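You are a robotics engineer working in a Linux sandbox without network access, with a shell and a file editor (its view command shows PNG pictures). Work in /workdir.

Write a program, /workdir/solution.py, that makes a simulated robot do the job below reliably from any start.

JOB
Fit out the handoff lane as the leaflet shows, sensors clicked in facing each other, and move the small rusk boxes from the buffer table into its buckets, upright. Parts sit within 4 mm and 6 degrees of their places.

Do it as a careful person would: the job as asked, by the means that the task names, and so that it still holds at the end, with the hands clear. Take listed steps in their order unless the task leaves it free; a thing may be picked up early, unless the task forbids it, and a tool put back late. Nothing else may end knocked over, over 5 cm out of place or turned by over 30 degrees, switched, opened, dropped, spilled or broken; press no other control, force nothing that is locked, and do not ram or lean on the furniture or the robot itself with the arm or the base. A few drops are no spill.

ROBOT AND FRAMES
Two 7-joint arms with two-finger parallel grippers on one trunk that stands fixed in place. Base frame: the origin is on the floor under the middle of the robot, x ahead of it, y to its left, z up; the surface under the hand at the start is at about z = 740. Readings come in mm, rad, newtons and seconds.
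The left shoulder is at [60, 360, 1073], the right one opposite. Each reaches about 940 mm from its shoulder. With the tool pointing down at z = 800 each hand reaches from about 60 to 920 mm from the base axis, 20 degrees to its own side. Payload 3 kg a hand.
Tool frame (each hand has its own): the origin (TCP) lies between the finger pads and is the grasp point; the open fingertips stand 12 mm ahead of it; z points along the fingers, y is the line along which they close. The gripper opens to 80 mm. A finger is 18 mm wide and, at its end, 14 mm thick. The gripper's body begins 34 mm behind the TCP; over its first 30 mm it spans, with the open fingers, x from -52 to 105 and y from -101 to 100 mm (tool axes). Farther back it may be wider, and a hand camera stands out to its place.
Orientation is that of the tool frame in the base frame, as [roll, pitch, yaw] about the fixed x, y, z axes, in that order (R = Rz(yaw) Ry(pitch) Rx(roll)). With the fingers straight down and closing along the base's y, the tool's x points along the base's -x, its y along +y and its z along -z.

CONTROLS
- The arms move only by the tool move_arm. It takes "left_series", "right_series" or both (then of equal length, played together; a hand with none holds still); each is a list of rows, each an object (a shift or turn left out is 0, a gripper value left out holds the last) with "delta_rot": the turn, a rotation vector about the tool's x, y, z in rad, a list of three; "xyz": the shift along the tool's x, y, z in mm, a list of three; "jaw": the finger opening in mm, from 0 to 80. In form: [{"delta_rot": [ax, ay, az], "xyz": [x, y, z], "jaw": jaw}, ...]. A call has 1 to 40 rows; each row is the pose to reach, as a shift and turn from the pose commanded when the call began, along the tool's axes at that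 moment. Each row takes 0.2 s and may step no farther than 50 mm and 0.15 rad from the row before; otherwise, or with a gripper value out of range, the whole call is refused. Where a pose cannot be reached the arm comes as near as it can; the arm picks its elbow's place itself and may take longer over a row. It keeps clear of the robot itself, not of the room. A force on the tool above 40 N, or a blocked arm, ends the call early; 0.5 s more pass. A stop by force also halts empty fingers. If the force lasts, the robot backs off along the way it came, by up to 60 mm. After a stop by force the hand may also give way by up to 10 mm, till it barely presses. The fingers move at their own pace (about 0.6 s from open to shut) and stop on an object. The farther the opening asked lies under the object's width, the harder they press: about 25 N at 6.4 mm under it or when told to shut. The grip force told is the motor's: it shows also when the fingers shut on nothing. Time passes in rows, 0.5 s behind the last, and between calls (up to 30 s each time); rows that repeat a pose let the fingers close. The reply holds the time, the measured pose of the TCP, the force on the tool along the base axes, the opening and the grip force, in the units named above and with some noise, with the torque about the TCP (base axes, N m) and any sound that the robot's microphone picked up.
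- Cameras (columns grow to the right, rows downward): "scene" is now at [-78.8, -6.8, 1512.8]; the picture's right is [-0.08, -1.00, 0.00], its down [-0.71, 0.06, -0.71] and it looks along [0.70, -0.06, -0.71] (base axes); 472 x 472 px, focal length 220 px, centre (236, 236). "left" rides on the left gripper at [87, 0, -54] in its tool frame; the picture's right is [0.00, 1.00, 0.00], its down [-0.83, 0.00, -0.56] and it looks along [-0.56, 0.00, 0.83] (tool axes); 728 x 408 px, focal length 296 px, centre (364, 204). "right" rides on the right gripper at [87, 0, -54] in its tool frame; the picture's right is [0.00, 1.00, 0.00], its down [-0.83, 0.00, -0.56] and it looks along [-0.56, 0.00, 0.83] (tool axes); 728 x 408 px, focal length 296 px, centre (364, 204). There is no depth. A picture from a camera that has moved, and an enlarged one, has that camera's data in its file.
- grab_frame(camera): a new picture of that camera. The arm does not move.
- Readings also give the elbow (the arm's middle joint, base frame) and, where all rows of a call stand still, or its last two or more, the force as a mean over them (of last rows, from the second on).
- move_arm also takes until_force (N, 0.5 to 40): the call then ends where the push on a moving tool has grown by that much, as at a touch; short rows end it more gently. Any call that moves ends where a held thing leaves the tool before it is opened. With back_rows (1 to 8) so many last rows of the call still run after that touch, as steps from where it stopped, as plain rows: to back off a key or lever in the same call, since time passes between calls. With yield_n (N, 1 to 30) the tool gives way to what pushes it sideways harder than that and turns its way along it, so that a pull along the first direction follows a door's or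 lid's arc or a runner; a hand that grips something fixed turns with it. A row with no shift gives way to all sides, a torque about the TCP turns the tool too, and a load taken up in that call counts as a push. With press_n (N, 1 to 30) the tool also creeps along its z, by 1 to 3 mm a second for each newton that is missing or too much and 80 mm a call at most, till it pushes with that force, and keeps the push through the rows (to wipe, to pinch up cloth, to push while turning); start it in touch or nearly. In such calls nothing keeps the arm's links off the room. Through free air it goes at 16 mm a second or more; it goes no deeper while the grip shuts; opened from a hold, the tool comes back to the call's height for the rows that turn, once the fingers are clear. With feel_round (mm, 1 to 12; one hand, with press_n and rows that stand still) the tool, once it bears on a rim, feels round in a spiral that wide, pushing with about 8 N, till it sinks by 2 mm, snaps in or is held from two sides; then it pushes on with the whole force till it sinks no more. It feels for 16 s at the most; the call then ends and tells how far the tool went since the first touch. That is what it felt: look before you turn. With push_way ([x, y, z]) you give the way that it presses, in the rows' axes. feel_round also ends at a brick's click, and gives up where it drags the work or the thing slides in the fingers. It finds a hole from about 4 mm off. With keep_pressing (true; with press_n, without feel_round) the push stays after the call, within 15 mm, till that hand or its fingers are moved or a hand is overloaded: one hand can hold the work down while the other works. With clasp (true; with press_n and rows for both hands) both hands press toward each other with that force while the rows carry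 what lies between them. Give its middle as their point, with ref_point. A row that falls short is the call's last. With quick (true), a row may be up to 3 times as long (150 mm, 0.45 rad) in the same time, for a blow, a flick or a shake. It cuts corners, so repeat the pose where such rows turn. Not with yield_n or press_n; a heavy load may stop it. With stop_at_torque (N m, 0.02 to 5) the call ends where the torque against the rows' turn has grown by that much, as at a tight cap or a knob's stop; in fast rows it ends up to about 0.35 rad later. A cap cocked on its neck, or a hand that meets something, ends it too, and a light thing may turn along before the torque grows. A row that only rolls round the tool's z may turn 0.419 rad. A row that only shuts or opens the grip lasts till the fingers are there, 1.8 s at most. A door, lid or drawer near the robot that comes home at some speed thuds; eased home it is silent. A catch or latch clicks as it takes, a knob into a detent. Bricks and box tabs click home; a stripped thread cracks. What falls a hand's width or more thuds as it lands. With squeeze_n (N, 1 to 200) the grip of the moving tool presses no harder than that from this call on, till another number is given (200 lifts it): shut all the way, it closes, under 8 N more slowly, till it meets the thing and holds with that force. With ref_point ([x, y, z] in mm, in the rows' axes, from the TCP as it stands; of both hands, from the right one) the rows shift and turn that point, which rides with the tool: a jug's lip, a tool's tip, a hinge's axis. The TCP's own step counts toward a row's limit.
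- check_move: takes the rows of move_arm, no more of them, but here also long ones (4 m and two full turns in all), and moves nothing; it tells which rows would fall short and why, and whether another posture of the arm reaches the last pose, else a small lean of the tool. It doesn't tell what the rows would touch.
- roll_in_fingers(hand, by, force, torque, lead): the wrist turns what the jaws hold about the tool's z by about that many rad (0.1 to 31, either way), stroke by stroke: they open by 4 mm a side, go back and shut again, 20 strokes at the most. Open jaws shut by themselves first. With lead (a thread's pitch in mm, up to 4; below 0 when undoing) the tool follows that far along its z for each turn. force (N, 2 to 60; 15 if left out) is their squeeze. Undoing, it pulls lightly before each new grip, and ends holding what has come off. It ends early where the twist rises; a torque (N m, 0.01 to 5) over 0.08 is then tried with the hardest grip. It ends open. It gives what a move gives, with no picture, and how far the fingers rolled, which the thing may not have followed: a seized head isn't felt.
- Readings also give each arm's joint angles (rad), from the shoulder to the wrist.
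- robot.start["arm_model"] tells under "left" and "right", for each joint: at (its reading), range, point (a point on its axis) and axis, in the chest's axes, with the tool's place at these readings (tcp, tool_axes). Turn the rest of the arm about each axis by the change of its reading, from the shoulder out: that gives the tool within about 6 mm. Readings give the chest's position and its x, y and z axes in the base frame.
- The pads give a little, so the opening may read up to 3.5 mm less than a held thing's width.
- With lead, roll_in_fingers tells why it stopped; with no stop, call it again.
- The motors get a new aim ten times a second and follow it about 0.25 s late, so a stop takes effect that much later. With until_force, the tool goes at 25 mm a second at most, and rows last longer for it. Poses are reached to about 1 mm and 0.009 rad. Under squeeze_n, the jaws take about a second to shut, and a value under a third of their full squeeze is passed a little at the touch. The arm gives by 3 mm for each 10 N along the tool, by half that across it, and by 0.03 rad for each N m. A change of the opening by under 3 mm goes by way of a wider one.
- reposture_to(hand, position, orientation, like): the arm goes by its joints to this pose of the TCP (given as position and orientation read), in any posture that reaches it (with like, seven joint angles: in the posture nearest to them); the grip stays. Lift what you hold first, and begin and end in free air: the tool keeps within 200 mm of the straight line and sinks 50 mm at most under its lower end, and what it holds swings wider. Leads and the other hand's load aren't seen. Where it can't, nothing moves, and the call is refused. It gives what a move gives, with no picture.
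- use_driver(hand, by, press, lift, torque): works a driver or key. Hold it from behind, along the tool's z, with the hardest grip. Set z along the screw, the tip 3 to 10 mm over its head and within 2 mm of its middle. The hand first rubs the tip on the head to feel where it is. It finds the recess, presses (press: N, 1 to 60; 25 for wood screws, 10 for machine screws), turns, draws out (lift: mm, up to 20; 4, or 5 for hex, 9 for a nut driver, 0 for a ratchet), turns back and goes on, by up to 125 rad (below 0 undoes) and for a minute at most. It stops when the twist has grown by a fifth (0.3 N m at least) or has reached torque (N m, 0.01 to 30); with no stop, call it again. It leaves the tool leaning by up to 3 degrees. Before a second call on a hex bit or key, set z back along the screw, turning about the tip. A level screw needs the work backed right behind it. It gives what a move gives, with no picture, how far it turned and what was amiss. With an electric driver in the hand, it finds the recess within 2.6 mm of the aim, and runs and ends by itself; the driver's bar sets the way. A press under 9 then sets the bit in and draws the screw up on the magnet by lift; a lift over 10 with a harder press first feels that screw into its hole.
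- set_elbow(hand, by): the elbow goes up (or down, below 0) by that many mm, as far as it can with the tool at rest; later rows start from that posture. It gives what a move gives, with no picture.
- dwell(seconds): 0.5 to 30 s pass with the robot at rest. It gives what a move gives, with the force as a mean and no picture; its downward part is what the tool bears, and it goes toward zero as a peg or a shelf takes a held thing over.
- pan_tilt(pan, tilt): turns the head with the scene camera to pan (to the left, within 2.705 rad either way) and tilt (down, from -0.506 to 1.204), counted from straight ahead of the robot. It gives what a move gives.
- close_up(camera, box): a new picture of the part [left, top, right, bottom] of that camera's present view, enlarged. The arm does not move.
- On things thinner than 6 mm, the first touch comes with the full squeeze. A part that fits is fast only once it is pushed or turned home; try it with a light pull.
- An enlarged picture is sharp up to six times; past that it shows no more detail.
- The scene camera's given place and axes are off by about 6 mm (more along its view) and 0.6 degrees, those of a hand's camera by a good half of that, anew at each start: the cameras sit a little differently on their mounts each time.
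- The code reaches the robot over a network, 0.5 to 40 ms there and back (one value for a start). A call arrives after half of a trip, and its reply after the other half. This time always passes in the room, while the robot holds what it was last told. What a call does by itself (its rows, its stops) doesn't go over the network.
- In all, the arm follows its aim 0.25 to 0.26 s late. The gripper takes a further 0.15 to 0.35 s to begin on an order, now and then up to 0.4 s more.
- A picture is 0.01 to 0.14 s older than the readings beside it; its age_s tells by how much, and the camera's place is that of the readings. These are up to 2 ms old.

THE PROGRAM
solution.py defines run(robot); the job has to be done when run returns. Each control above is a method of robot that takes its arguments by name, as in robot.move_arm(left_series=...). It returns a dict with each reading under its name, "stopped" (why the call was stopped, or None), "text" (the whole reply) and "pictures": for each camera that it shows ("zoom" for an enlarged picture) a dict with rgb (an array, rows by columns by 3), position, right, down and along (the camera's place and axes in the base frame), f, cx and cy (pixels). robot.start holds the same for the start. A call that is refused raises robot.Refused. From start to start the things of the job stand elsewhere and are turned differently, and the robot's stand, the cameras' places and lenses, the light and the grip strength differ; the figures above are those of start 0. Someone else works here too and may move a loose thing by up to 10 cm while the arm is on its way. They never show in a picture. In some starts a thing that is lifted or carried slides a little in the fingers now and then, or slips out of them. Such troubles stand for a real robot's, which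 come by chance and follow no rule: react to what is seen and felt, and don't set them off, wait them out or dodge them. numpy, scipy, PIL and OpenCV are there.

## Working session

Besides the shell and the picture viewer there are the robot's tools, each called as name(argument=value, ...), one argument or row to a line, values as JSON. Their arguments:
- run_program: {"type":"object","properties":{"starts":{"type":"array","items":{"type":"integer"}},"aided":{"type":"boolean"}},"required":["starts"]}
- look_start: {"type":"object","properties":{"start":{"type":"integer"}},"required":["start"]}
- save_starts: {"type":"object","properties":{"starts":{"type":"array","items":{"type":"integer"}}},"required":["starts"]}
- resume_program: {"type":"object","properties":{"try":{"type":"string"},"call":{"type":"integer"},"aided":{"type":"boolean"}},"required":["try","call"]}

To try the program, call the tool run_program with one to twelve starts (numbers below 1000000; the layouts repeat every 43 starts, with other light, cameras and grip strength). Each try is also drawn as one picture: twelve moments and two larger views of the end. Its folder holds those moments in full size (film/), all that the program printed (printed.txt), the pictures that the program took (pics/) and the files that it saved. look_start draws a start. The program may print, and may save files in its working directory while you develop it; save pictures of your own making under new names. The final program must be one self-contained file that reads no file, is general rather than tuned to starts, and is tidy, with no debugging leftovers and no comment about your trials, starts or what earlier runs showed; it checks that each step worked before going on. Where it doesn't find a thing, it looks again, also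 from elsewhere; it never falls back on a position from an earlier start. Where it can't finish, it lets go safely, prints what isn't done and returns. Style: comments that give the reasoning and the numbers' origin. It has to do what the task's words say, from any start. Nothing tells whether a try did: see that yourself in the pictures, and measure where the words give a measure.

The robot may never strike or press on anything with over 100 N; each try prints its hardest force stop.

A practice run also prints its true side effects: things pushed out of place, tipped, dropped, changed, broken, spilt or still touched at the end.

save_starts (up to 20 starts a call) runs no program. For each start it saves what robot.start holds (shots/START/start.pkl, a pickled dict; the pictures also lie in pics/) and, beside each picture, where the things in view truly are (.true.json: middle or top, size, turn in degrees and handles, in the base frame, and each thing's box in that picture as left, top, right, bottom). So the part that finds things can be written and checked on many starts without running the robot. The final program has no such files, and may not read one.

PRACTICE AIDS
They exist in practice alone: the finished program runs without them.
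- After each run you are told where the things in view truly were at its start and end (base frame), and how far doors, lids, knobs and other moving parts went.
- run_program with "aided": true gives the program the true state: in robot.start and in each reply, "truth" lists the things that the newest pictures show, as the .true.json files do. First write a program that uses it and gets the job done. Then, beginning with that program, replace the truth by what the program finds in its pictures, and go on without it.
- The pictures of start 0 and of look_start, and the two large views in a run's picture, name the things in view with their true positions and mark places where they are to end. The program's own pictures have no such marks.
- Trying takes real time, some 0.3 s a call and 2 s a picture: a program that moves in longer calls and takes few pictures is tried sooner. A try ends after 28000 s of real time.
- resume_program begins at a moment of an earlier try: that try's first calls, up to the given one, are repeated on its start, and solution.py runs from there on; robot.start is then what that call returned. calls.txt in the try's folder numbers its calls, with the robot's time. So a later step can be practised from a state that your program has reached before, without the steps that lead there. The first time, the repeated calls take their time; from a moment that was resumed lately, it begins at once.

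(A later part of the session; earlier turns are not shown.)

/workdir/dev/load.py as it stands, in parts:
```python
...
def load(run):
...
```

run_program(
  starts=[0,1,4,8],
)

```text
start 0: the program ran to its end; ended at 866 s after 493 calls; force stops 0; side effects: none; picture: runs/016_start0/film.png
truly, at the start (base frame, mm): lane bucket middle [649.0, -264.0, 756.0], turned 75.0 degrees; lane bucket middle [464.0, -180.0, 756.0], turned 56.0 degrees; lane bucket middle [563.0, -510.0, 756.0], turned -156.0 degrees; lane bucket middle [840.0, -252.0, 756.0], turned 95.0 degrees; guide rail middle [622.0, -387.0, 750.0], turned -93.0 degrees; guide rail middle [645.0, -430.0, 750.0], turned -89.0 degrees; small rusk box middle [782.0, 330.0, 817.0], turned -91.0 degrees; small rusk box middle [532.0, 396.0, 817.0], turned 149.0 degrees; small rusk box middle [609.0, 384.0, 817.0], turned -96.0 degrees; small rusk box middle [631.0, 233.0, 817.0], turned 43.0 degrees; small rusk box middle [776.0, 397.0, 817.0], turned -91.0 degrees; small rusk box middle [707.0, 245.0, 817.0], turned -92.0 degrees; small rusk box middle [628.0, 309.0, 817.0], turned -93.0 degrees; small rusk box middle [706.0, 322.0, 817.0], turned 42.0 degrees; small rusk box middle [538.0, 295.0, 817.0], turned -67.0 degrees; small rusk box middle [706.0, 392.0, 817.0], turned -87.0 degrees
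truly, at the end (base frame, mm): lane bucket middle [548.0, 0.0, 796.0], turned 90.0 degrees; lane bucket middle [626.0, 0.0, 796.0], turned 90.0 degrees; lane bucket middle [782.0, 1.0, 796.0], turned 90.0 degrees; lane bucket middle [704.0, 0.0, 796.0], turned 90.0 degrees; guide rail middle [665.0, -87.0, 824.0], turned -90.0 degrees; guide rail middle [664.0, 88.0, 824.0], turned -90.0 degrees; small rusk box middle [627.0, 0.0, 828.0], turned -90.0 degrees; small rusk box middle [548.0, -1.0, 828.0], turned 90.0 degrees; small rusk box middle [783.0, 42.0, 828.0], turned -90.0 degrees; small rusk box middle [548.0, -41.0, 828.0], turned 90.0 degrees; small rusk box middle [548.0, 40.0, 828.0], turned -90.0 degrees; small rusk box middle [626.0, -41.0, 828.0], turned -90.0 degrees; small rusk box middle [703.0, 0.0, 828.0], turned -90.0 degrees; small rusk box middle [705.0, 41.0, 828.0], turned 90.0 degrees; small rusk box middle [782.0, 0.0, 828.0], turned 89.0 degrees; small rusk box middle [627.0, 41.0, 828.0], turned -90.0 degrees
t red box from [-132.00  396.00  780.00] to [-117.00    0.00  791.00] cost 3.0 w 48 lean 8 [  0.00   0.00  75.00]
     [468] fit      red box ev 0.93 [-0.19 -0.59 -0.08] [-0.16 -0.58 -4.68]
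     [470] {'until_force': 5.0} err [-0.10 -0.00  0.04] F [-0.10 -0.80  0.00] jaw 72.1  
     [471] {} err [ 0.00  0.00  0.10] F [-0.90 -0.40  1.20] jaw 46.2  
     [472] {'until_force': 15.0} err [-0.10 -0.30  0.20] F [ 0.30  0.50  0.20] jaw 46.2  z 799.7
     [475] fit hand red box ev 0.84 [ 1.46 -0.02 -1.19] [-1.44 -8.26  1.66]
     [475] fit hand red box ev 0.86 [ 1.46 -0.04 -1.30] [-3.75 -5.58 -0.69]
     [478] trim 2 [-0.33  0.53  0.47] [ 1.04 -1.76  0.21]
     [479] {'until_force': 10.0} err [ 0.20 -1.40  1.87] F [-0.20  2.10  3.60] jaw 46.2  z 791.9
     [481] {'until_force': 15.0} err [ 0.10  0.20 -2.40] F [ 0.30 -0.40  0.90] jaw 56.8  
     [484] fit      red box ev 0.82 [-0.54 -0.82  0.94] [-0.96 -1.47  4.68]
     [492] fit      bucket ev 0.50 [-0.13 -0.19 -0.10] [ 0.30  0.79  4.99]
     [492] fit      bucket ev 0.63 [ 2.07  0.37  0.02] [ 0.28 -0.13 -1.10]
     [492] fit      bucket ev 0.68 [-0.09 -0.20 -0.29] [ 0.20 -0.42 -7.91]
     [492] fit      bucket ev 0.66 [ 0.08  1.01  0.00] [ 0.11 -0.04 -5.67]
     [492] fit      rail ev 0.72 [-1.11  0.98 -0.15] [ 1.30  0.45 -0.97]
     [492] fit      rail ev 0.73 [ 0.28 -0.10 -0.56] [-0.53  0.36 -0.83]
     [492] fit      eye ev 0.71 [-0.33  0.67  0.14] [ 0.59 -0.71 -8.65]
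     [492] fit      reflector ev 0.65 [-0.45 -0.09  0.22] [ 0.36 -0.16 11.14]
     [492] fit      yellow box ev 0.82 [ 0.69  0.77  0.38] [-0.37 -0.42 -7.95]
     [492] fit      yellow box ev 0.70 [-0.69  0.07 -0.01] [-0.20 -0.10  7.82]
     [492] fit      blue box ev 0.70 [ 0.64 -0.31  0.10] [-0.39  0.07 -1.57]
     [492] fit      blue box ev 0.78 [ 0.20  0.23  0.10] [-0.89 -0.50  2.32]
     [492] fit      red box ev 0.66 [ 0.91 -0.12  0.11] [-0.46 -0.61  0.19]
     [492] fit      red box ev 0.76 [ 0.19 -0.08  0.11] [-1.73 -0.14 -3.45]
     [492] fit      red box ev 0.73 [-0.97  0.13  0.16] [-0.35 -0.66  9.56]
     [492] fit      yellow box ev 0.71 [ 0.59  0.19  0.34] [-0.00 -0.58  1.59]
     [492] fit      blue box ev 0.78 [-0.04 -1.46  0.08] [-0.21 -0.19 -1.25]
     [492] fit      yellow box ev 0.73 [ 1.15 -0.58  0.33] [-0.02 -0.12 -7.14]
     [492] fit      blue box ev 0.69 [ 0.23 -0.36  0.08] [  0.42  -0.91 -13.20]
     [492] fit      red box ev 0.66 [-0.41 -1.26  0.20] [ 0.10  0.16  3.64]
The lane is fitted out and filled.
cpu 104 wall 1057

start 1: the program ran to its end; ended at 404 s after 207 calls; force stops 0; side effects: none; picture: runs/016_start1/film.png
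truly, at the start (base frame, mm): lane bucket middle [570.0, -132.0, 756.0], turned -84.0 degrees; lane bucket middle [426.0, 1.0, 756.0], turned -82.0 degrees; lane bucket middle [726.0, -188.0, 756.0], turned -90.0 degrees; lane bucket middle [827.0, -151.0, 756.0], turned -81.0 degrees; guide rail middle [536.0, -252.0, 750.0], turned -96.0 degrees; guide rail middle [594.0, -403.0, 750.0], turned -91.0 degrees; small rusk box middle [797.0, 397.0, 817.0], turned -87.0 degrees; small rusk box middle [543.0, 492.0, 817.0], turned -76.0 degrees; small rusk box middle [616.0, 474.0, 817.0], turned -84.0 degrees; small rusk box middle [639.0, 347.0, 817.0], turned -85.0 degrees; small rusk box middle [787.0, 495.0, 817.0], turned -87.0 degrees; small rusk box middle [706.0, 327.0, 817.0], turned -87.0 degrees; small rusk box middle [618.0, 409.0, 817.0], turned -99.0 degrees; small rusk box middle [719.0, 428.0, 817.0], turned 177.0 degrees; small rusk box middle [531.0, 421.0, 817.0], turned -82.0 degrees; small rusk box middle [698.0, 491.0, 817.0], turned -82.0 degrees
truly, at the end (base frame, mm): lane bucket middle [782.0, 100.0, 796.0], turned -90.0 degrees; lane bucket middle [548.0, 100.0, 796.0], turned -90.0 degrees; lane bucket middle [626.0, 100.0, 796.0], turned -90.0 degrees; lane bucket middle [704.0, 100.0, 796.0], turned -90.0 degrees; guide rail middle [665.0, 187.0, 824.0], turned 90.0 degrees; guide rail middle [672.0, -9.0, 793.0], turned -93.0 degrees; small rusk box middle [797.0, 397.0, 817.0], turned -87.0 degrees; small rusk box middle [543.0, 492.0, 817.0], turned -76.0 degrees; small rusk box middle [616.0, 474.0, 817.0], turned -84.0 degrees; small rusk box middle [639.0, 347.0, 817.0], turned -85.0 degrees; small rusk box middle [787.0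, 495.0, 817.0], turned -87.0 degrees; small rusk box middle [706.0, 327.0, 817.0], turned -87.0 degrees; small rusk box middle [618.0, 409.0, 817.0], turned -99.0 degrees; small rusk box middle [719.0, 428.0, 817.0], turned 177.0 degrees; small rusk box middle [531.0, 421.0, 817.0], turned -82.0 degrees; small rusk box middle [698.0, 491.0, 817.0], turned -82.0 degrees
v 0.76 [-0.44  0.83  0.19] [ 0.53  1.44 -3.64]
     [182] fit      bucket ev 0.72 [ 0.24  0.10 -0.17] [-0.08 -0.30  3.81]
     [182] fit      bucket ev 0.76 [ 0.39  0.04  0.01] [-0.01 -0.11  1.63]
     [182] fit      eye ev 0.82 [ 0.30 -0.03 -0.20] [ 0.12  0.17  4.61]
    [182] ?? rail LOST
Setback: no rail to be found
[182] ?? search 0 -87 ['rail']
     [188] fit      bucket ev 0.76 [ 0.37 -0.31 -0.34] [-0.23 -0.88  2.25]
     [188] fit      bucket ev 0.77 [-0.53  0.55 -0.12] [ 0.10  0.96 -3.77]
     [188] fit      bucket ev 0.79 [ 0.37 -0.08 -0.63] [-0.36 -0.42  4.78]
     [188] fit      bucket ev 0.79 [ 0.47 -0.19 -0.45] [-0.65 -0.58  3.09]
     [188] fit      eye ev 0.82 [ 0.00 -0.37 -0.26] [ 0.23  0.25  1.80]
    [188] ?? rail LOST
Setback: no rail to be found
[188] ?? search 0 -87 ['rail']
     [194] fit      bucket ev 0.73 [ 0.53 -0.25  0.19] [-0.02 -0.02  1.84]
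     [194] fit      bucket ev 0.72 [-0.22  0.60 -0.19] [ 0.12  1.91 -3.74]
     [194] fit      bucket ev 0.70 [ 0.64  0.14 -0.13] [ 0.73 -1.03  2.64]
     [194] fit      bucket ev 0.72 [ 0.77 -0.07 -0.19] [-0.25 -1.52  2.22]
     [194] fit      eye ev 0.78 [ 0.43 -0.03 -0.21] [-0.16 -0.27  3.10]
    [194] ?? rail LOST
Setback: no rail to be found
[194] ?? search 0 -87 ['rail']
     [200] fit      bucket ev 0.74 [ 0.31 -0.46  0.28] [-0.90  0.09  2.83]
     [200] fit      bucket ev 0.78 [-0.41  0.53  0.41] [-0.21  1.90 -3.78]
     [200] fit      bucket ev 0.78 [ 0.20 -0.08 -0.17] [-0.65 -1.06  6.35]
     [200] fit      bucket ev 0.80 [ 0.33 -0.24  0.08] [-0.87 -0.77  2.07]
     [200] fit      eye ev 0.82 [-0.22 -0.01  0.07] [ 0.38 -0.00  5.80]
    [200] ?? rail LOST
Setback: no rail to be found
[200] ?? search 0 -87 ['rail']
     [206] fit      bucket ev 0.75 [ 0.27 -0.17 -0.12] [-0.49 -0.56  2.42]
     [206] fit      bucket ev 0.78 [-0.51  0.67  0.17] [ 0.05  1.25 -4.28]
     [206] fit      bucket ev 0.77 [ 0.15  0.13 -0.52] [-0.49 -0.43  6.58]
     [206] fit      bucket ev 0.78 [ 0.31 -0.03 -0.34] [-0.92 -0.41  3.41]
     [206] fit      eye ev 0.81 [-0.17  0.10 -0.14] [ 0.13  0.35 -4.15]
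    [206] ?? rail (array([  32.74, -111.25,  748.03]), array([-90.01,  -0.31,   0.28]))
Giving up: too many setbacks
Not done: right rail, eye, reflector, right box of row 1, left box of row 1, middle box of row 1, right box of row 2, left box of row 2, middle box of row 2, right box of row 3, left box of row 3, middle box of row 3, right box of row 4, left box of row 4, middle box of row 4
cpu 108 wall 506

start 4: the program ran to its end; ended at 375 s after 201 calls; force stops 0; side effects: none; picture: runs/016_start4/film.png
truly, at the start (base frame, mm): lane bucket middle [483.0, -256.0, 756.0], turned 35.0 degrees; lane bucket middle [781.0, -555.0, 756.0], turned 177.0 degrees; lane bucket middle [704.0, -194.0, 756.0], turned -23.0 degrees; lane bucket middle [884.0, -256.0, 756.0], turned -68.0 degrees; guide rail middle [495.0, -366.0, 750.0], turned -98.0 degrees; guide rail middle [695.0, -430.0, 750.0], turned -89.0 degrees; small rusk box middle [819.0, 322.0, 817.0], turned 101.0 degrees; small rusk box middle [577.0, 389.0, 817.0], turned 83.0 degrees; small rusk box middle [689.0, 398.0, 817.0], turned -99.0 degrees; small rusk box middle [670.0, 223.0, 817.0], turned -95.0 degrees; small rusk box middle [833.0, 395.0, 817.0], turned -170.0 degrees; small rusk box middle [765.0, 237.0, 817.0], turned -95.0 degrees; small rusk box middle [668.0, 326.0, 817.0], turned -105.0 degrees; small rusk box middle [742.0, 305.0, 817.0], turned 32.0 degrees; small rusk box middle [581.0, 300.0, 817.0], turned -90.0 degrees; small rusk box middle [756.0, 392.0, 817.0], turned -87.0 degrees
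truly, at the end (base frame, mm): lane bucket middle [676.0, 1.0, 796.0], turned 90.0 degrees; lane bucket middle [754.0, 0.0, 796.0], turned -90.0 degrees; lane bucket middle [832.0, 0.0, 796.0], turned -90.0 degrees; lane bucket middle [598.0, 1.0, 796.0], turned -90.0 degrees; guide rail middle [716.0, -87.0, 824.0], turned -90.0 degrees; guide rail middle [715.0, 87.0, 824.0], turned -90.0 degrees; small rusk box middle [819.0, 322.0, 817.0], turned 101.0 degrees; small rusk box middle [577.0, 389.0, 817.0], turned 83.0 degrees; small rusk box middle [689.0, 398.0, 817.0], turned -99.0 degrees; small rusk box middle [670.0, 223.0, 817.0], turned -95.0 degrees; small rusk box middle [833.0, 395.0, 817.0], turned -170.0 degrees; small rusk box middle [765.0, 237.0, 817.0], turned -95.0 degrees; small rusk box middle [668.0, 326.0, 817.0], turned -105.0 degrees; small rusk box middle [742.0, 305.0, 817.0], turned 32.0 degrees; small rusk box middle [581.0, 300.0, 817.0], turned -90.0 degrees; small rusk box middle [756.0, 392.0, 817.0], turned -87.0 degrees
[ 0.30 -0.10  0.10] jaw 27.3  
     [162] fit      bucket ev 0.65 [ 0.05  0.39  1.05] [-6.60  0.24 -4.38]
[162] == left rail right rail from [ -20.00 -430.00  741.00] to [   0.00   87.00  814.00] cost 3.0 w 16 lean 0 [-20.00   0.00  20.00]
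     [164] fit      rail ev 0.73 [ 0.27 -0.04 -0.13] [-0.01  0.45 -5.13]
     [164] fit      reflector ev 0.62 [ 0.56  0.46  0.07] [ -0.08  -0.18 -10.53]
     [166] {'until_force': 5.0} err [ 2.10 -1.60  2.35] F [-0.60  0.30  0.10] jaw 34.0  
     [167] {} err [ 0.10  0.00  0.00] F [ 0.00 -0.60  0.20] jaw 15.5  
     [168] {'until_force': 15.0} err [-1.00  0.30 -0.80] F [ 0.70 -0.40 -0.90] jaw 15.5  z 760.1
     [171] fit hand rail ev 0.68 [-0.64 -0.02  0.18] [  0.02 -13.10   2.22]
     [171] fit hand rail ev 0.69 [-0.76  0.02  0.36] [  0.01 -15.91   2.62]
     [175] trim 3 [ 0.62  0.18 -0.40] [ 0.39 -3.27 -3.36]
     [176] {'until_force': 10.0} err [-0.20  0.60  1.80] F [ 0.30 -0.10  2.30] jaw 15.5  z 814.9
     [178] {'until_force': 15.0} err [ 0.60 -0.10  1.10] F [ 0.30  0.10 -0.10] jaw 39.7  
     [181] fit      rail ev 0.70 [ 0.75  0.16 -0.08] [-0.10  0.37 -4.53]
[181] == right rail right rail from [-220.00 -366.00  740.00] to [  0.00 -87.00 814.00] cost 4.4 w 16 lean 8 [-20.00   0.00  20.00]
     [183] fit      rail ev 0.72 [-0.29 -0.36 -0.06] [-0.02 -0.17  4.83]
     [185] {'until_force': 5.0} err [-2.60 -0.00 -1.02] F [ 0.60 -0.40 -0.10] jaw 31.8  
     [186] {} err [-0.10 -0.00  0.00] F [-1.10 -0.20  1.40] jaw 15.2  
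     [187] {'until_force': 15.0} err [ 0.60  0.20  0.20] F [-0.50 -0.20 -1.40] jaw 15.2  z 760.5
     [190] fit hand rail ev 0.79 [-0.11  0.13 -0.27] [-0.16 -7.29 -0.97]
     [190] fit hand rail ev 0.64 [ 1.12 -0.04 -0.20] [  0.33  25.66   2.67]
     [194] trim 3 [-1.47 -0.29  0.17] [-2.56 -0.63  2.91]
     [195] {'until_force': 10.0} err [ 1.70 -0.50  1.37] F [-0.60  2.20  3.80] jaw 15.2  z 814.5
     [197] {'until_force': 15.0} err [-0.40  0.10 -2.90] F [ 0.60 -0.80 -0.50] jaw 35.5  
     [200] fit      rail ev 0.73 [ 0.25 -0.70  0.23] [ 0.71  1.02 -2.22]
Setback: no eye to be found
Setback: no eye to be found
Setback: no eye to be found
Setback: no eye to be found
Setback: no eye to be found
Giving up: too many setbacks
Not done: eye, reflector, right box of row 1, left box of row 1, middle box of row 1, right box of row 2, left box of row 2, middle box of row 2, right box of row 3, left box of row 3, middle box of row 3, right box of row 4, left box of row 4, middle box of row 4
cpu 80 wall 473

start 8: the program ran to its end; ended at 551 s after 263 calls; force stops 0; side effects: none; picture: runs/016_start8/film.png
truly, at the start (base frame, mm): lane bucket middle [446.0, -212.0, 756.0], turned -42.0 degrees; lane bucket middle [608.0, -210.0, 756.0], turned 100.0 degrees; lane bucket middle [715.0, -168.0, 756.0], turned -82.0 degrees; lane bucket middle [823.0, -234.0, 756.0], turned -66.0 degrees; guide rail middle [462.0, -375.0, 750.0], turned 94.0 degrees; guide rail middle [731.0, -391.0, 750.0], turned -175.0 degrees; small rusk box middle [771.0, 295.0, 817.0], turned 10.0 degrees; small rusk box middle [550.0, 382.0, 817.0], turned -13.0 degrees; small rusk box middle [617.0, 400.0, 817.0], turned -95.0 degrees; small rusk box middle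 [620.0, 222.0, 817.0], turned -84.0 degrees; small rusk box middle [785.0, 363.0, 817.0], turned -88.0 degrees; small rusk box middle [722.0, 221.0, 817.0], turned -93.0 degrees; small rusk box middle [620.0, 340.0, 817.0], turned -93.0 degrees; small rusk box middle [695.0, 293.0, 817.0], turned -18.0 degrees; small rusk box middle [554.0, 302.0, 817.0], turned -90.0 degrees; small rusk box middle [701.0, 363.0, 817.0], turned 91.0 degrees
truly, at the end (base frame, mm): lane bucket middle [782.0, 0.0, 796.0], turned 90.0 degrees; lane bucket middle [626.0, 0.0, 796.0], turned 90.0 degrees; lane bucket middle [548.0, 0.0, 796.0], turned 90.0 degrees; lane bucket middle [704.0, 0.0, 796.0], turned -90.0 degrees; guide rail middle [665.0, -87.0, 824.0], turned -90.0 degrees; guide rail middle [665.0, 87.0, 824.0], turned 90.0 degrees; small rusk box middle [771.0, 295.0, 817.0], turned 10.0 degrees; small rusk box middle [550.0, 382.0, 817.0], turned -13.0 degrees; small rusk box middle [617.0, 400.0, 817.0], turned -95.0 degrees; small rusk box middle [620.0, 222.0, 817.0], turned -84.0 degrees; small rusk box middle [785.0, 363.0, 817.0], turned -88.0 degrees; small rusk box middle [722.0, 221.0, 817.0], turned -93.0 degrees; small rusk box middle [620.0, 340.0, 817.0], turned -93.0 degrees; small rusk box middle [695.0, 293.0, 817.0], turned -18.0 degrees; small rusk box middle [554.0, 302.0, 817.0], turned -90.0 degrees; small rusk box middle [701.0, 363.0, 817.0], turned 91.0 degrees
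 1.22 -0.01  1.75]
    [238] ?? eye LOST
Setback: no eye to be found
[238] ?? search -118 122 ['eye']
     [244] fit      bucket ev 0.68 [ 0.49  0.09 -0.09] [-0.00 -1.75 -2.85]
     [244] fit      bucket ev 0.73 [ 0.20 -0.26  0.03] [ 0.00 -2.15 -0.56]
     [244] fit      bucket ev 0.69 [-0.19  0.32  0.19] [-0.09 -0.83  2.18]
     [244] fit      rail ev 0.67 [ 0.37  0.23  0.02] [-0.15  0.07  1.83]
     [244] fit      blue box ev 0.61 [-0.20  0.06 -0.25] [ 0.28 -0.32 -2.98]
     [244] fit      yellow box ev 0.71 [-0.14  0.15 -0.19] [ 0.35 -0.22 -1.82]
    [244] ?? eye LOST
Setback: no eye to be found
[244] ?? search -118 122 ['eye']
     [250] fit      bucket ev 0.69 [ 0.24  0.39  0.05] [ 0.56 -2.18 -2.91]
     [250] fit      bucket ev 0.73 [ 0.24 -0.01  0.07] [ 0.52 -2.01  1.64]
     [250] fit      bucket ev 0.72 [-0.19  0.62  0.25] [-0.07 -1.18  2.75]
     [250] fit      rail ev 0.69 [ 0.39  0.40  0.26] [-0.24  0.22  0.42]
     [250] fit      blue box ev 0.62 [ 0.13  0.08 -0.04] [-0.16 -0.46  0.07]
     [250] fit      yellow box ev 0.72 [-0.05 -0.04  0.14] [ 0.72 -0.41  3.01]
    [250] ?? eye LOST
Setback: no eye to be found
[250] ?? search -118 122 ['eye']
     [256] fit      bucket ev 0.69 [ 0.41  0.14 -0.05] [ 0.33 -2.42 -3.08]
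     [256] fit      bucket ev 0.73 [ 0.04 -0.18  0.14] [ 0.15 -2.80  1.76]
     [256] fit      bucket ev 0.70 [-0.10  0.33  0.09] [-0.28 -1.13  2.11]
     [256] fit      rail ev 0.70 [ 0.45  0.22  0.08] [-0.21  0.34  0.23]
     [256] fit      blue box ev 0.65 [-0.12 -0.08 -0.07] [ 0.59  0.06  2.99]
     [256] fit      yellow box ev 0.73 [ 0.12  0.01 -0.13] [ 0.32 -0.37 -7.01]
    [256] ?? eye LOST
Setback: no eye to be found
[256] ?? search -118 122 ['eye']
     [262] fit      bucket ev 0.68 [ 0.39  0.14  0.03] [ 0.69 -2.56 -3.03]
     [262] fit      bucket ev 0.74 [ 0.11 -0.21  0.09] [ 0.90 -2.49  2.79]
     [262] fit      bucket ev 0.70 [-0.11  0.36  0.20] [ 0.21 -1.20  3.00]
     [262] fit      rail ev 0.68 [ 0.37  0.09  0.20] [-0.34  0.15  0.68]
     [262] fit      blue box ev 0.63 [ 0.12 -0.11 -0.08] [ 0.42 -0.16 -3.67]
     [262] fit      yellow box ev 0.71 [-0.06 -0.23  0.14] [ 0.20 -0.39  1.63]
    [262] ?? eye LOST
Giving up: too many setbacks
Not done: eye, reflector, right box of row 1, left box of row 1, middle box of row 1, right box of row 2, left box of row 2, middle box of row 2, right box of row 3, left box of row 3, middle box of row 3, right box of row 4, left box of row 4, middle box of row 4
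cpu 125 wall 682
```

View /workdir/runs/016_start0/film.png

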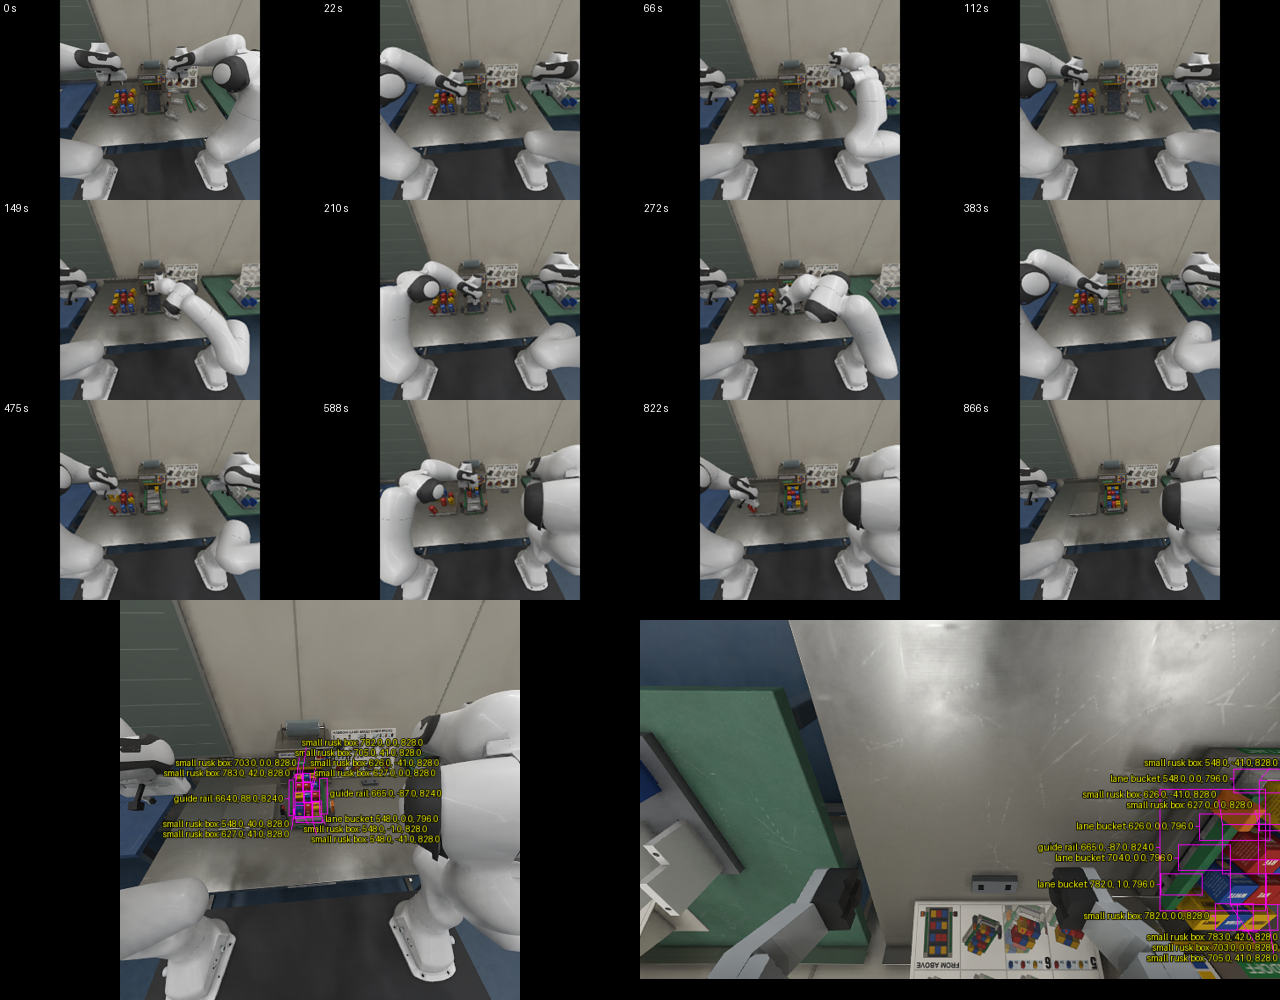

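```bash
cd /workdir; cat runs/016_start1/printed.txt | cut -c1-220 | sed -n 1,130p
```

```text
     [57] fit      eye ev 0.80 [ 0.32 -0.36  0.29] [  0.64   0.62 -23.63]
     [57] fit      eye ev 0.00 [ 0.39 -0.33  0.28] [  0.27   0.74 -20.99]
     [59] fit      reflector ev 0.81 [-0.80 -0.88  0.21] [-0.26  0.70 -4.95]
     [59] fit      reflector ev 0.00 [-0.79 -0.88  0.21] [-0.26  0.71 -4.93]
[66] prepared; lane [ 664.94  100.10] lost []
[66] == bucket 1 left bucket from [ -95.00 -232.00  740.00] to [ 117.00    0.00  780.00] cost 4.7 w 4 lean 15 [  0.00 -63.00  30.00]
     [68] fit      bucket ev 0.82 [ 1.51 -0.73 -0.16] [-0.49  1.38 -3.63]
     [68] fit      bucket ev 0.80 [ 1.02 -0.13 -0.70] [-0.39 -1.44  2.11]
     [70] {'until_force': 5.0} err [ 1.00  0.30  0.74] F [-0.10 -0.60  0.50] jaw 27.1  
     [71] {} err [ 0.00  0.10 -0.10] F [ 0.90 -0.10 -0.20] jaw 3.5  
     [72] {'until_force': 15.0} err [-0.30 -0.10 -1.00] F [-0.00 -0.20 -1.80] jaw 3.5  z 758.7
     [76] fit hand bucket ev 0.91 [-0.39 -0.35 -0.56] [13.83  5.44 -2.99]
     [76] fit hand bucket ev 0.92 [-0.26 -0.35 -0.84] [10.62 14.97 -5.12]
     [80] trim 3 [ 0.59  0.01 -0.37] [-2.32  4.45  4.31]
     [81] {'until_force': 10.0} err [ 0.60 -0.10  0.93] F [-0.70  1.20  1.30] jaw 3.5  z 780.1
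     [83] {'until_force': 15.0} err [-0.00 -0.20 -0.50] F [-0.30 -0.20 -0.10] jaw 11.2  
     [86] fit      bucket ev 0.84 [ 1.04 -0.23 -0.21] [-0.39 -5.65  4.48]
[86] == bucket 2 right bucket from [ 162.00 -250.00  740.00] to [  39.00    0.00  780.00] cost 1.6 w 4 lean 0 [-27.00   0.00  27.00]
     [89] fit      bucket ev 0.75 [-1.52  0.29  0.10] [-0.46  1.23 -0.07]
     [89] fit      bucket ev 0.68 [ 0.55  0.04 -0.47] [-1.30 -0.90  1.54]
     [91] {'until_force': 5.0} err [-0.40  0.80  0.62] F [ 0.30  0.20  0.90] jaw 21.9  
     [92] {} err [ 0.10  0.00  0.20] F [ 0.50 -0.70  0.20] jaw 3.6  
     [93] {'until_force': 15.0} err [ 0.40  0.30  0.00] F [ 0.00 -0.10 -1.40] jaw 3.6  z 759.6
     [99] fit hand bucket ev 0.81 [-0.27 -0.48 -0.34] [-2.45  2.05 -5.48]
     [99] fit hand bucket ev 0.74 [-0.06 -0.19 -0.48] [ 1.02 -0.83 -9.76]
     [101] trim 1 [ 0.07 -0.34  0.05] [-1.21  0.93  2.16]
     [102] {'until_force': 10.0} err [ 1.00  0.70  0.75] F [-0.60  2.80 -0.30] jaw 3.6  z 779.8
     [104] {'until_force': 15.0} err [-0.30  1.00  1.70] F [-1.00 -0.50 -0.40] jaw 27.5  
     [107] fit      bucket ev 0.84 [ 0.75  0.26 -0.10] [-2.82 -3.99  4.53]
[107] == bucket 3 right bucket from [  61.00 -288.00  740.00] to [-39.00   0.00 780.00] cost 1.6 w 4 lean 8 [-27.00   0.00  27.00]
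     [110] fit      bucket ev 0.77 [ 0.58  0.68 -0.26] [-0.98 -0.51  0.79]
     [110] fit      rail ev 0.70 [ 0.24 -0.52 -0.04] [ 0.07  0.11  3.16]
     [110] fit      eye ev 0.76 [-0.17  0.30  0.04] [  0.19  -0.18 -10.37]
     [112] {'until_force': 5.0} err [ 0.40 -0.20 -0.75] F [ 0.10 -0.90  0.20] jaw 27.3  
     [113] {} err [ 0.10  0.10  0.00] F [ 0.10 -0.10 -0.40] jaw 3.6  
     [114] {'until_force': 15.0} err [ 0.30  0.20 -0.50] F [ 0.40  0.70 -1.70] jaw 3.6  z 759.0
     [118] fit hand bucket ev 0.79 [-0.23  0.79 -0.05] [ 2.67  0.35 -0.24]
     [118] fit hand bucket ev 0.74 [-0.34  0.73 -0.05] [ 3.54  4.49  1.78]
     [122] trim 3 [ 1.28 -0.64  0.03] [-2.06 -0.32  1.58]
     [123] {'until_force': 10.0} err [-0.60  0.90  0.63] F [-1.90  1.90  1.10] jaw 3.6  z 779.6
     [125] {'until_force': 15.0} err [ 1.00 -0.80 -0.10] F [ 0.70  0.20  0.40] jaw 27.4  
     [128] fit      bucket ev 0.85 [ 0.84  0.39 -0.15] [-3.42 -2.83  4.01]
[128] == bucket 4 left bucket from [-239.00  -99.00  740.00] to [-117.00    0.00  780.00] cost 1.9 w 4 lean 15 [-27.00  -5.00  27.00]
     [131] fit      bucket ev 0.74 [ 0.44 -0.53 -0.13] [ 0.45 -0.43 -0.24]
     [133] {'until_force': 5.0} err [-0.30  1.40 -0.06] F [-0.20  0.60  0.20] jaw 27.7  
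     [134] {} err [ 0.00  0.00  0.10] F [ 0.20  0.20  0.20] jaw 3.2  
     [135] {'until_force': 15.0} err [ 0.80  0.40 -0.30] F [ 0.50  0.50 -1.80] jaw 3.2  z 759.4
     [139] fit hand bucket ev 0.80 [-0.12 -0.50 -0.57] [ 2.92 -0.83 -3.66]
     [139] fit hand bucket ev 0.67 [ 0.07 -0.74 -0.88] [ 1.53 -0.87 -0.85]
     [141] trim 1 [-0.46  0.40  0.22] [-2.60  1.24 -0.33]
     [142] {'until_force': 10.0} err [ 0.60 -0.50  1.22] F [-1.20 -3.40 -0.40] jaw 3.2  z 780.3
     [144] {'until_force': 15.0} err [-0.30 -0.30  0.50] F [ 0.70  0.90 -0.40] jaw 27.2  
     [147] fit      bucket ev 0.80 [ 0.08 -0.07 -0.37] [ 3.92 -4.90 -5.82]
[147] == left rail left rail from [-129.00 -352.00  740.00] to [   0.00   87.00  814.00] cost 2.9 w 16 lean 0 [ 20.00   0.00  20.00]
     [150] fit      rail ev 0.80 [ 0.42 -1.89  0.42] [-0.19  0.17 -0.37]
     [150] fit      rail ev 0.83 [ 0.74 -0.03 -0.27] [ 0.11  1.21 -1.93]
     [152] {'until_force': 5.0} err [ 0.10 -0.70  1.02] F [ 0.10  0.10 -0.60] jaw 32.6  
     [153] {} err [ 0.00  0.00  0.00] F [ 0.40  0.50 -0.20] jaw 15.7  
     [154] {'until_force': 15.0} err [ 0.20  0.30  0.40] F [-0.60 -0.20 -0.60] jaw 15.7  z 760.0
     [157] fit hand rail ev 0.79 [ 0.35  0.43  0.38] [-0.43 23.62  4.04]
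     [157] fit hand rail ev 0.64 [-0.29  0.10  0.18] [-0.18 -2.40  3.81]
     [159] trim 1 [ 0.46 -0.05  0.42] [-0.09 -2.96  2.33]
     [160] {'until_force': 10.0} err [-0.50  0.10  1.82] F [ 0.50 -1.10  4.50] jaw 15.7  z 814.8
     [162] {'until_force': 15.0} err [ 0.10  1.20 -2.50] F [-0.50  0.70  0.10] jaw 39.4  
     [165] fit      rail ev 0.79 [-0.78  0.29  0.14] [-0.36 -2.96  0.03]
[165] == right rail right rail from [ -70.00 -504.00  739.00] to [  0.00 -87.00 814.00] cost 4.1 w 16 lean 8 [ 20.00   0.00  20.00]
     [168] fit      rail ev 0.84 [ 0.32  1.08  0.07] [-0.06 -0.16  0.29]
     [170] {'until_force': 5.0} err [-0.50  1.10 -1.37] F [ 0.30 -0.40  0.00] jaw 29.9  
     [171] {} err [ 0.10  0.00 -0.10] F [-0.00  0.20  0.20] jaw 15.9  
     [172] {'until_force': 15.0} err [-0.40 -0.10  0.30] F [-0.70 -0.50 -0.20] jaw 15.9  z 759.7
     [175] fit hand rail ev 0.08 [ 2.07 -0.06  1.91] [  0.29 -74.76  -1.54]
     [175] fit hand rail ev 0.02 [ 3.02 -0.11  5.07] [   0.45 -186.90   -3.11]
Setback: the rail is not in the fingers as it was
[175] ?? search 0 -87 ['rail']
     [182] fit      bucket ev 0.73 [ 0.38 -0.11  0.16] [ 0.02  0.12  2.29]
     [182] fit      bucket ev 0.76 [-0.44  0.83  0.19] [ 0.53  1.44 -3.64]
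     [182] fit      bucket ev 0.72 [ 0.24  0.10 -0.17] [-0.08 -0.30  3.81]
     [182] fit      bucket ev 0.76 [ 0.39  0.04  0.01] [-0.01 -0.11  1.63]
     [182] fit      eye ev 0.82 [ 0.30 -0.03 -0.20] [ 0.12  0.17  4.61]
    [182] ?? rail LOST
Setback: no rail to be found
[182] ?? search 0 -87 ['rail']
     [188] fit      bucket ev 0.76 [ 0.37 -0.31 -0.34] [-0.23 -0.88  2.25]
     [188] fit      bucket ev 0.77 [-0.53  0.55 -0.12] [ 0.10  0.96 -3.77]
     [188] fit      bucket ev 0.79 [ 0.37 -0.08 -0.63] [-0.36 -0.42  4.78]
     [188] fit      bucket ev 0.79 [ 0.47 -0.19 -0.45] [-0.65 -0.58  3.09]
     [188] fit      eye ev 0.82 [ 0.00 -0.37 -0.26] [ 0.23  0.25  1.80]
    [188] ?? rail LOST
Setback: no rail to be found
[188] ?? search 0 -87 ['rail']
     [194] fit      bucket ev 0.73 [ 0.53 -0.25  0.19] [-0.02 -0.02  1.84]
     [194] fit      bucket ev 0.72 [-0.22  0.60 -0.19] [ 0.12  1.91 -3.74]
     [194] fit      bucket ev 0.70 [ 0.64  0.14 -0.13] [ 0.73 -1.03  2.64]
     [194] fit      bucket ev 0.72 [ 0.77 -0.07 -0.19] [-0.25 -1.52  2.22]
     [194] fit      eye ev 0.78 [ 0.43 -0.03 -0.21] [-0.16 -0.27  3.10]
    [194] ?? rail LOST
Setback: no rail to be found
[194] ?? search 0 -87 ['rail']
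     [200] fit      bucket ev 0.74 [ 0.31 -0.46  0.28] [-0.90  0.09  2.83]
     [200] fit      bucket ev 0.78 [-0.41  0.53  0.41] [-0.21  1.90 -3.78]
     [200] fit      bucket ev 0.78 [ 0.20 -0.08 -0.17] [-0.65 -1.06  6.35]
     [200] fit      bucket ev 0.80 [ 0.33 -0.24  0.08] [-0.87 -0.77  2.07]
     [200] fit      eye ev 0.82 [-0.22 -0.01  0.07] [ 0.38 -0.00  5.80]
    [200] ?? rail LOST
Setback: no rail to be found
[200] ?? search 0 -87 ['rail']
     [206] fit      bucket ev 0.75 [ 0.27 -0.17 -0.12] [-0.49 -0.56  2.42]
     [206] fit      bucket ev 0.78 [-0.51  0.67  0.17] [ 0.05  1.25 -4.28]
     [206] fit      bucket ev 0.77 [ 0.15  0.13 -0.52] [-0.49 -0.43  6.58]
     [206] fit      bucket ev 0.78 [ 0.31 -0.03 -0.34] [-0.92 -0.41  3.41]
     [206] fit      eye ev 0.81 [-0.17  0.10 -0.14] [ 0.13  0.35 -4.15]
    [206] ?? rail (array([  32.74, -111.25,  748.03]), array([-90.01,  -0.31,   0.28]))
Giving up: too many setbacks
Not done: right rail, eye, reflector, right box of row 1, left box of row 1, middle box of row 1, right box of row 2, left box of row 2, middle box of row 2, right box of row 3, left box of row 3, middle box of row 3, ri
cpu 108 wall 506
```

```bash
cd /workdir && cat dev/mont.py dev/load.py; ls runs/016_start1/pics | tail -32; python - <<'E'
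import pickle,numpy as np
L=pickle.load(open('runs/016_start1/log.pkl','rb'))
for i in range(171,178):
    n,kw,o=L[i]
    print(i,n,{k:(len(v) if isinstance(v,list) else v) for k,v in kw.items()}); print('   ',o.get('text','').replace('\n',' | ')[:900])
E
```

```text
import sys,cv2,numpy as np
# usage: mont.py out cols scale flip files...
out,cols,sc,flip=sys.argv[1],int(sys.argv[2]),float(sys.argv[3]),int(sys.argv[4])
ims=[cv2.imread(f) for f in sys.argv[5:]]
ims=[cv2.resize(i[::-1,::-1] if flip else i,None,fx=sc,fy=sc,interpolation=cv2.INTER_AREA if sc<1 else cv2.INTER_CUBIC) for i in ims]
H=max(i.shape[0] for i in ims);W=max(i.shape[1] for i in ims)
rows=(len(ims)+cols-1)//cols
M=np.zeros((rows*H,cols*W,3),np.uint8)
for k,i in enumerate(ims):
    i=i.copy(); cv2.putText(i,'/'.join(sys.argv[5+k].split('/')[-3:])[-34:],(3,12),0,0.4,(0,255,255),1)
    M[k//cols*H:k//cols*H+i.shape[0],k%cols*W:k%cols*W+i.shape[1]]=i
cv2.imwrite(out,M)
import sys,time,pickle,glob,json,os; sys.path.insert(0,'/workdir/dev')
from sol import *
np.set_printoptions(suppress=True,precision=2,linewidth=200)
def load(run):
    d=glob.glob(f'/workdir/runs/{run}')[0]; log=pickle.load(open(d+'/log.pkl','rb'))
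    files=[f for f in sorted(glob.glob(d+'/pics/*.png'),key=lambda f:int(os.path.basename(f).split('_')[0])) if '/000_' not in f]
    k=max(0,len(files)-sum(len(o['pictures']) for _,_,o in log[1:])); last=log[0][2]; out=[]
    for i,(name,kw,o) in enumerate(log[1:],1):
        if 'left_position' in o: last=o
        for cam,p in o['pictures'].items():
            p=dict(p); p['file']=files[k] if k<len(files) else None; k+=1
            out.append(dict(p=p,side=kw.get('camera'),reading=last,note=o.get('note',{}),call=i))
    return log,out
def tool_of(r,side): return pose(r[side+'_position'],Rotation.from_euler('xyz',r[side+'_orientation']).as_rotvec())
def mkview(e,lane,mount=CAMERA):
    p=e['p']
    if 'rgb' not in p: p['rgb']=cv2.imread(p['file'])[...,::-1].copy()
    tool=inv(lane)@tool_of(e['reading'],e['side'])
    v=View(p,tool@mount,fingers(e['reading'][e['side']+'_grip_width']).moved(tool)); v.tool=tool; return v
def draw(v,pts,col=(0,255,0),im=None,k=1,r=1):
    if im is None: im=cv2.resize(v.rgb[...,::-1].astype(np.uint8),None,fx=k,fy=k,interpolation=cv2.INTER_CUBIC)
    for u in (v.pixels(pts)+0.5)*k-0.5:
        if np.all(abs(u)<5000): cv2.circle(im,(int(u[0]*16),int(u[1]*16)),int(16*r),col,-1,cv2.LINE_AA,4)
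    return im
def grid(ims,cols,sc=1,out='/tmp/m1.png'):
    ims=[cv2.resize(i,None,fx=sc,fy=sc,interpolation=cv2.INTER_AREA if sc<1 else cv2.INTER_CUBIC) for i in ims]
    H=max(i.shape[0] for i in ims);W=max(i.shape[1] for i in ims)
    M=np.zeros((-(-len(ims)//cols)*H,cols*W,3),np.uint8)
    for k,i in enumerate(ims): M[k//cols*H:k//cols*H+i.shape[0],k%cols*W:k%cols*W+i.shape[1]]=i
    cv2.imwrite(out,M)
def truth(start):
    out={}
    for f in glob.glob(f'/workdir/shots/{start}/pics/*.true.json'):
        for t in json.load(open(f))['things']: out[tuple(t['centre'])]=t
    return list(out.values())
def calib(E):
    e=E[0]; lane=e['note']['lane']; v=mkview(e,lane)
    c=[rectangles([v],(x-40,x+40,y-40,y+40),SOCKET_Z,(17,10.8),'black',1,3) for x,y in SOCKETS]
    a,b=c[0][0][1][:3,3],c[1][0][1][:3,3]
    lane=lane@pose((a+b)/2,Z*np.arctan2(b[0]-a[0],a[1]-b[1]))@pose((-SOCKET_X,0,-SOCKET_Z))
    V=[mkview(e,lane) for e in E if e['note'].get('tag') in('lane','cal','calz')]
    def ff(views): return lambda x:[inv(v.tool@CAMERA@pose(x[4:7],x[7:10]))@pose(x[:3],Z*x[3]) for v in views]
    x=np.zeros(10)
    for k,sp in enumerate((1,0.3,0.1)):
        use=[v for v in V if v.focal<400 or k>0]
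        for v,F in zip(use,ff(use)(x)): v.camera=inv(F)
        ed=[LANE_EDGES[v.shows(LANE_EDGES[:,0],FIXTURES)] for v in use]
        keep=[i for i,q in enumerate(ed) if len(q)>5]; use=[use[i] for i in keep]; ed=[ed[i] for i in keep]
        x,ag=align(use,ed,ff(use),x,sp*np.array([4,4,0.3,0.02,4,4,5,.008,.008,.008]))
    return lane@pose(x[:3],Z*x[3]),CAMERA@pose(x[4:7],x[7:10])
204_zoom.json
204_zoom.png
208_right.json
208_right.png
210_right.json
210_right.png
212_right.json
212_right.png
215_right.json
215_right.png
217_right.json
217_right.png
219_right.json
219_right.png
222_right.json
222_right.png
224_right.json
224_right.png
226_right.json
226_right.png
229_right.json
229_right.png
231_right.json
231_right.png
233_right.json
233_right.png
236_right.json
236_right.png
238_right.json
238_right.png
240_right.json
240_right.png
171 move_arm {'right_series': 1}
    time: 291.5 | left_position: [428.7, 490.6, 1063.7] | left_orientation: [-3.14, -0.004, -3.136] | left_contact_force: [-0.4, 0.0, -0.2] | left_mean force: [0.07, -0.17, 0.25] | left_moment: [0.0, 0.01, 0.0] | left_grip_width: 79.3 | left_grasp_force: 0.1 | left_joint angles: [-1.08, -0.607, 0.681, 2.55, 0.408, 1.126, -0.675] | left_elbow: [46.7, 221.0, 1370.7] | right_position: [574.4, -402.6, 758.0] | right_orientation: [3.141, -0.139, 3.122] | right_contact_force: [0.0, 0.2, 0.2] | right_mean force: [-0.08, -0.02, 0.17] | right_moment: [0.01, -0.07, -0.01] | right_grip_width: 15.9 | right_grasp_force: 24.4 | right_joint angles: [0.094, 0.559, -0.159, 2.199, 0.159, 0.536, -0.171] | right_elbow: [297.0, -349.0, 1298.0] | right joints allow a turn about the tool's z of: [2.793, -4.189] | chest position: [0.1, -0.1, 1073.0] | chest axes: [[1.0, 0.0, 0.0], [0.0, 1.0, 0.0], [0.0, 0.0, 1.0]] 
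172 move_arm {'right_series': 4, 'until_force': 15.0}
    time: 292.8 | left_position: [428.8, 490.5, 1063.7] | left_orientation: [-3.14, -0.004, -3.136] | left_contact_force: [0.7, 0.0, 0.0] | left_moment: [0.0, -0.01, 0.02] | left_grip_width: 79.3 | left_grasp_force: 0.0 | left_joint angles: [-1.08, -0.607, 0.681, 2.55, 0.408, 1.126, -0.675] | left_elbow: [46.7, 221.0, 1370.7] | right_position: [574.0, -402.7, 778.3] | right_orientation: [3.141, -0.141, 3.122] | right_contact_force: [-0.7, -0.5, -0.2] | right_moment: [0.04, 0.05, -0.02] | right_grip_width: 15.9 | right_grasp_force: 24.2 | right_joint angles: [0.103, 0.506, -0.171, 2.213, 0.145, 0.574, -0.161] | right_elbow: [284.7, -351.6, 1310.7] | right joints allow a turn about the tool's z of: [2.793, -4.189] | chest position: [0.2, -0.1, 1073.0] | chest axes: [[1.0, 0.0, -0.0001], [0.0, 1.0, 0.0], [0.0001, 0.0, 1.0]] | head pan, tilt: [0.061, 0.833]
173 move_arm {'right_series': 4}
    time: 294.1 | left_position: [428.8, 490.5, 1063.6] | left_orientation: [-3.14, -0.004, -3.136] | left_contact_force: [-0.6, 0.1, 0.1] | left_moment: [0.0, 0.04, -0.04] | left_grip_width: 79.3 | left_grasp_force: 0.1 | left_joint angles: [-1.08, -0.607, 0.681, 2.548, 0.408, 1.126, -0.675] | left_elbow: [46.7, 221.0, 1370.7] | right_position: [574.2, -402.5, 836.1] | right_orientation: [3.142, -0.141, 3.124] | right_contact_force: [-0.1, -0.7, -1.7] | right_moment: [0.02, 0.03, 0.0] | right_grip_width: 15.9 | right_grasp_force: 23.9 | right_joint angles: [0.122, 0.368, -0.197, 2.238, 0.101, 0.686, -0.133] | right_elbow: [245.9, -351.1, 1341.2] | right joints allow a turn about the tool's z of: [2.793, -4.189] | chest position: [0.2, -0.1, 1073.0] | chest axes: [[1.0, 0.0, -0.0001], [0.0, 1.0, 0.0], [0.0001, 0.0, 1.0]] | head pan, tilt: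 [0.061, 0.833]
174 move_arm {'right_series': 14}
    time: 297.5 | left_position: [428.7, 490.7, 1063.7] | left_orientation: [-3.14, -0.004, -3.136] | left_contact_force: [0.7, 0.5, 0.0] | left_mean force: [0.23, 0.17, 0.21] | left_moment: [0.0, 0.01, -0.03] | left_grip_width: 79.3 | left_grasp_force: 0.0 | left_joint angles: [-1.08, -0.607, 0.681, 2.55, 0.408, 1.126, -0.675] | left_elbow: [46.7, 221.0, 1370.7] | right_position: [644.1, 12.4, 867.4] | right_orientation: [3.138, -0.136, -3.14] | right_contact_force: [-0.3, 0.0, -0.1] | right_mean force: [0.22, 0.32, -0.09] | right_moment: [0.01, -0.01, 0.0] | right_grip_width: 0.0 | right_grasp_force: 18.4 | right_joint angles: [0.571, 0.74, -0.024, 1.484, 0.105, 1.035, 0.49] | right_elbow: [291.7, -212.0, 1253.2] | right joints allow a turn about the tool's z of: [1.745, -4.538] | chest position: [0.1, -0.1, 1073.0] | chest axes: [[1.0, 0.0, 0.0], [0.0, 1.0, 0.0], [0.0, 0.0, 1.0]] | head p
175 close_up {'camera': 'right', 'box': 4}
    1.00 times; it has an f, cx and cy of its own
176 move_arm {'right_series': 2}
    time: 298.6 | left_position: [428.8, 490.6, 1063.6] | left_orientation: [-3.14, -0.004, -3.136] | left_contact_force: [0.7, 0.3, -0.2] | left_moment: [0.02, 0.0, 0.01] | left_grip_width: 79.3 | left_grasp_force: 0.0 | left_joint angles: [-1.08, -0.607, 0.681, 2.55, 0.408, 1.126, -0.674] | left_elbow: [46.7, 221.0, 1370.7] | right_position: [645.4, 12.4, 894.2] | right_orientation: [3.138, -0.136, -3.14] | right_contact_force: [0.4, 0.2, -1.1] | right_moment: [0.02, 0.05, 0.0] | right_grip_width: 80.1 | right_grasp_force: 0.0 | right_joint angles: [0.569, 0.703, -0.024, 1.473, 0.101, 1.08, 0.494] | right_elbow: [284.9, -216.6, 1260.6] | right joints allow a turn about the tool's z of: [1.745, -4.538] | chest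 position: [0.2, -0.1, 1073.0] | chest axes: [[1.0, 0.0, -0.0001], [0.0, 1.0, 0.0], [0.0001, 0.0, 1.0]] | head pan, tilt: [0.061, 0.833]
177 move_arm {'right_series': 6}
    time: 300.4 | left_position: [428.7, 490.6, 1063.7] | left_orientation: [-3.14, -0.004, -3.136] | left_contact_force: [-0.3, -0.4, 0.1] | left_mean force: [-0.2, 0.35, 0.1] | left_moment: [-0.02, 0.01, -0.01] | left_grip_width: 79.3 | left_grasp_force: 0.1 | left_joint angles: [-1.08, -0.607, 0.681, 2.55, 0.408, 1.126, -0.674] | left_elbow: [46.7, 221.0, 1370.7] | right_position: [650.9, 13.6, 981.2] | right_orientation: [3.141, -0.292, -3.14] | right_contact_force: [-0.6, -0.5, 0.4] | right_mean force: [-0.45, -0.42, 0.39] | right_moment: [-0.01, -0.03, 0.02] | right_grip_width: 80.1 | right_grasp_force: 0.0 | right_joint angles: [0.52, 0.747, 0.003, 1.155, 0.141, 1.494, 0.492] | right_elbow: [300.1, -222.8, 1249.8] | right joints allow a turn about the tool's z of: [1.745, -4.363] | chest position: [0.1, -0.1, 1073.0] | chest axes: [[1.0, 0.0, 0.0], [0.0, 1.0, 0.0], [0.0, 0.0, 1.0]] | 
```

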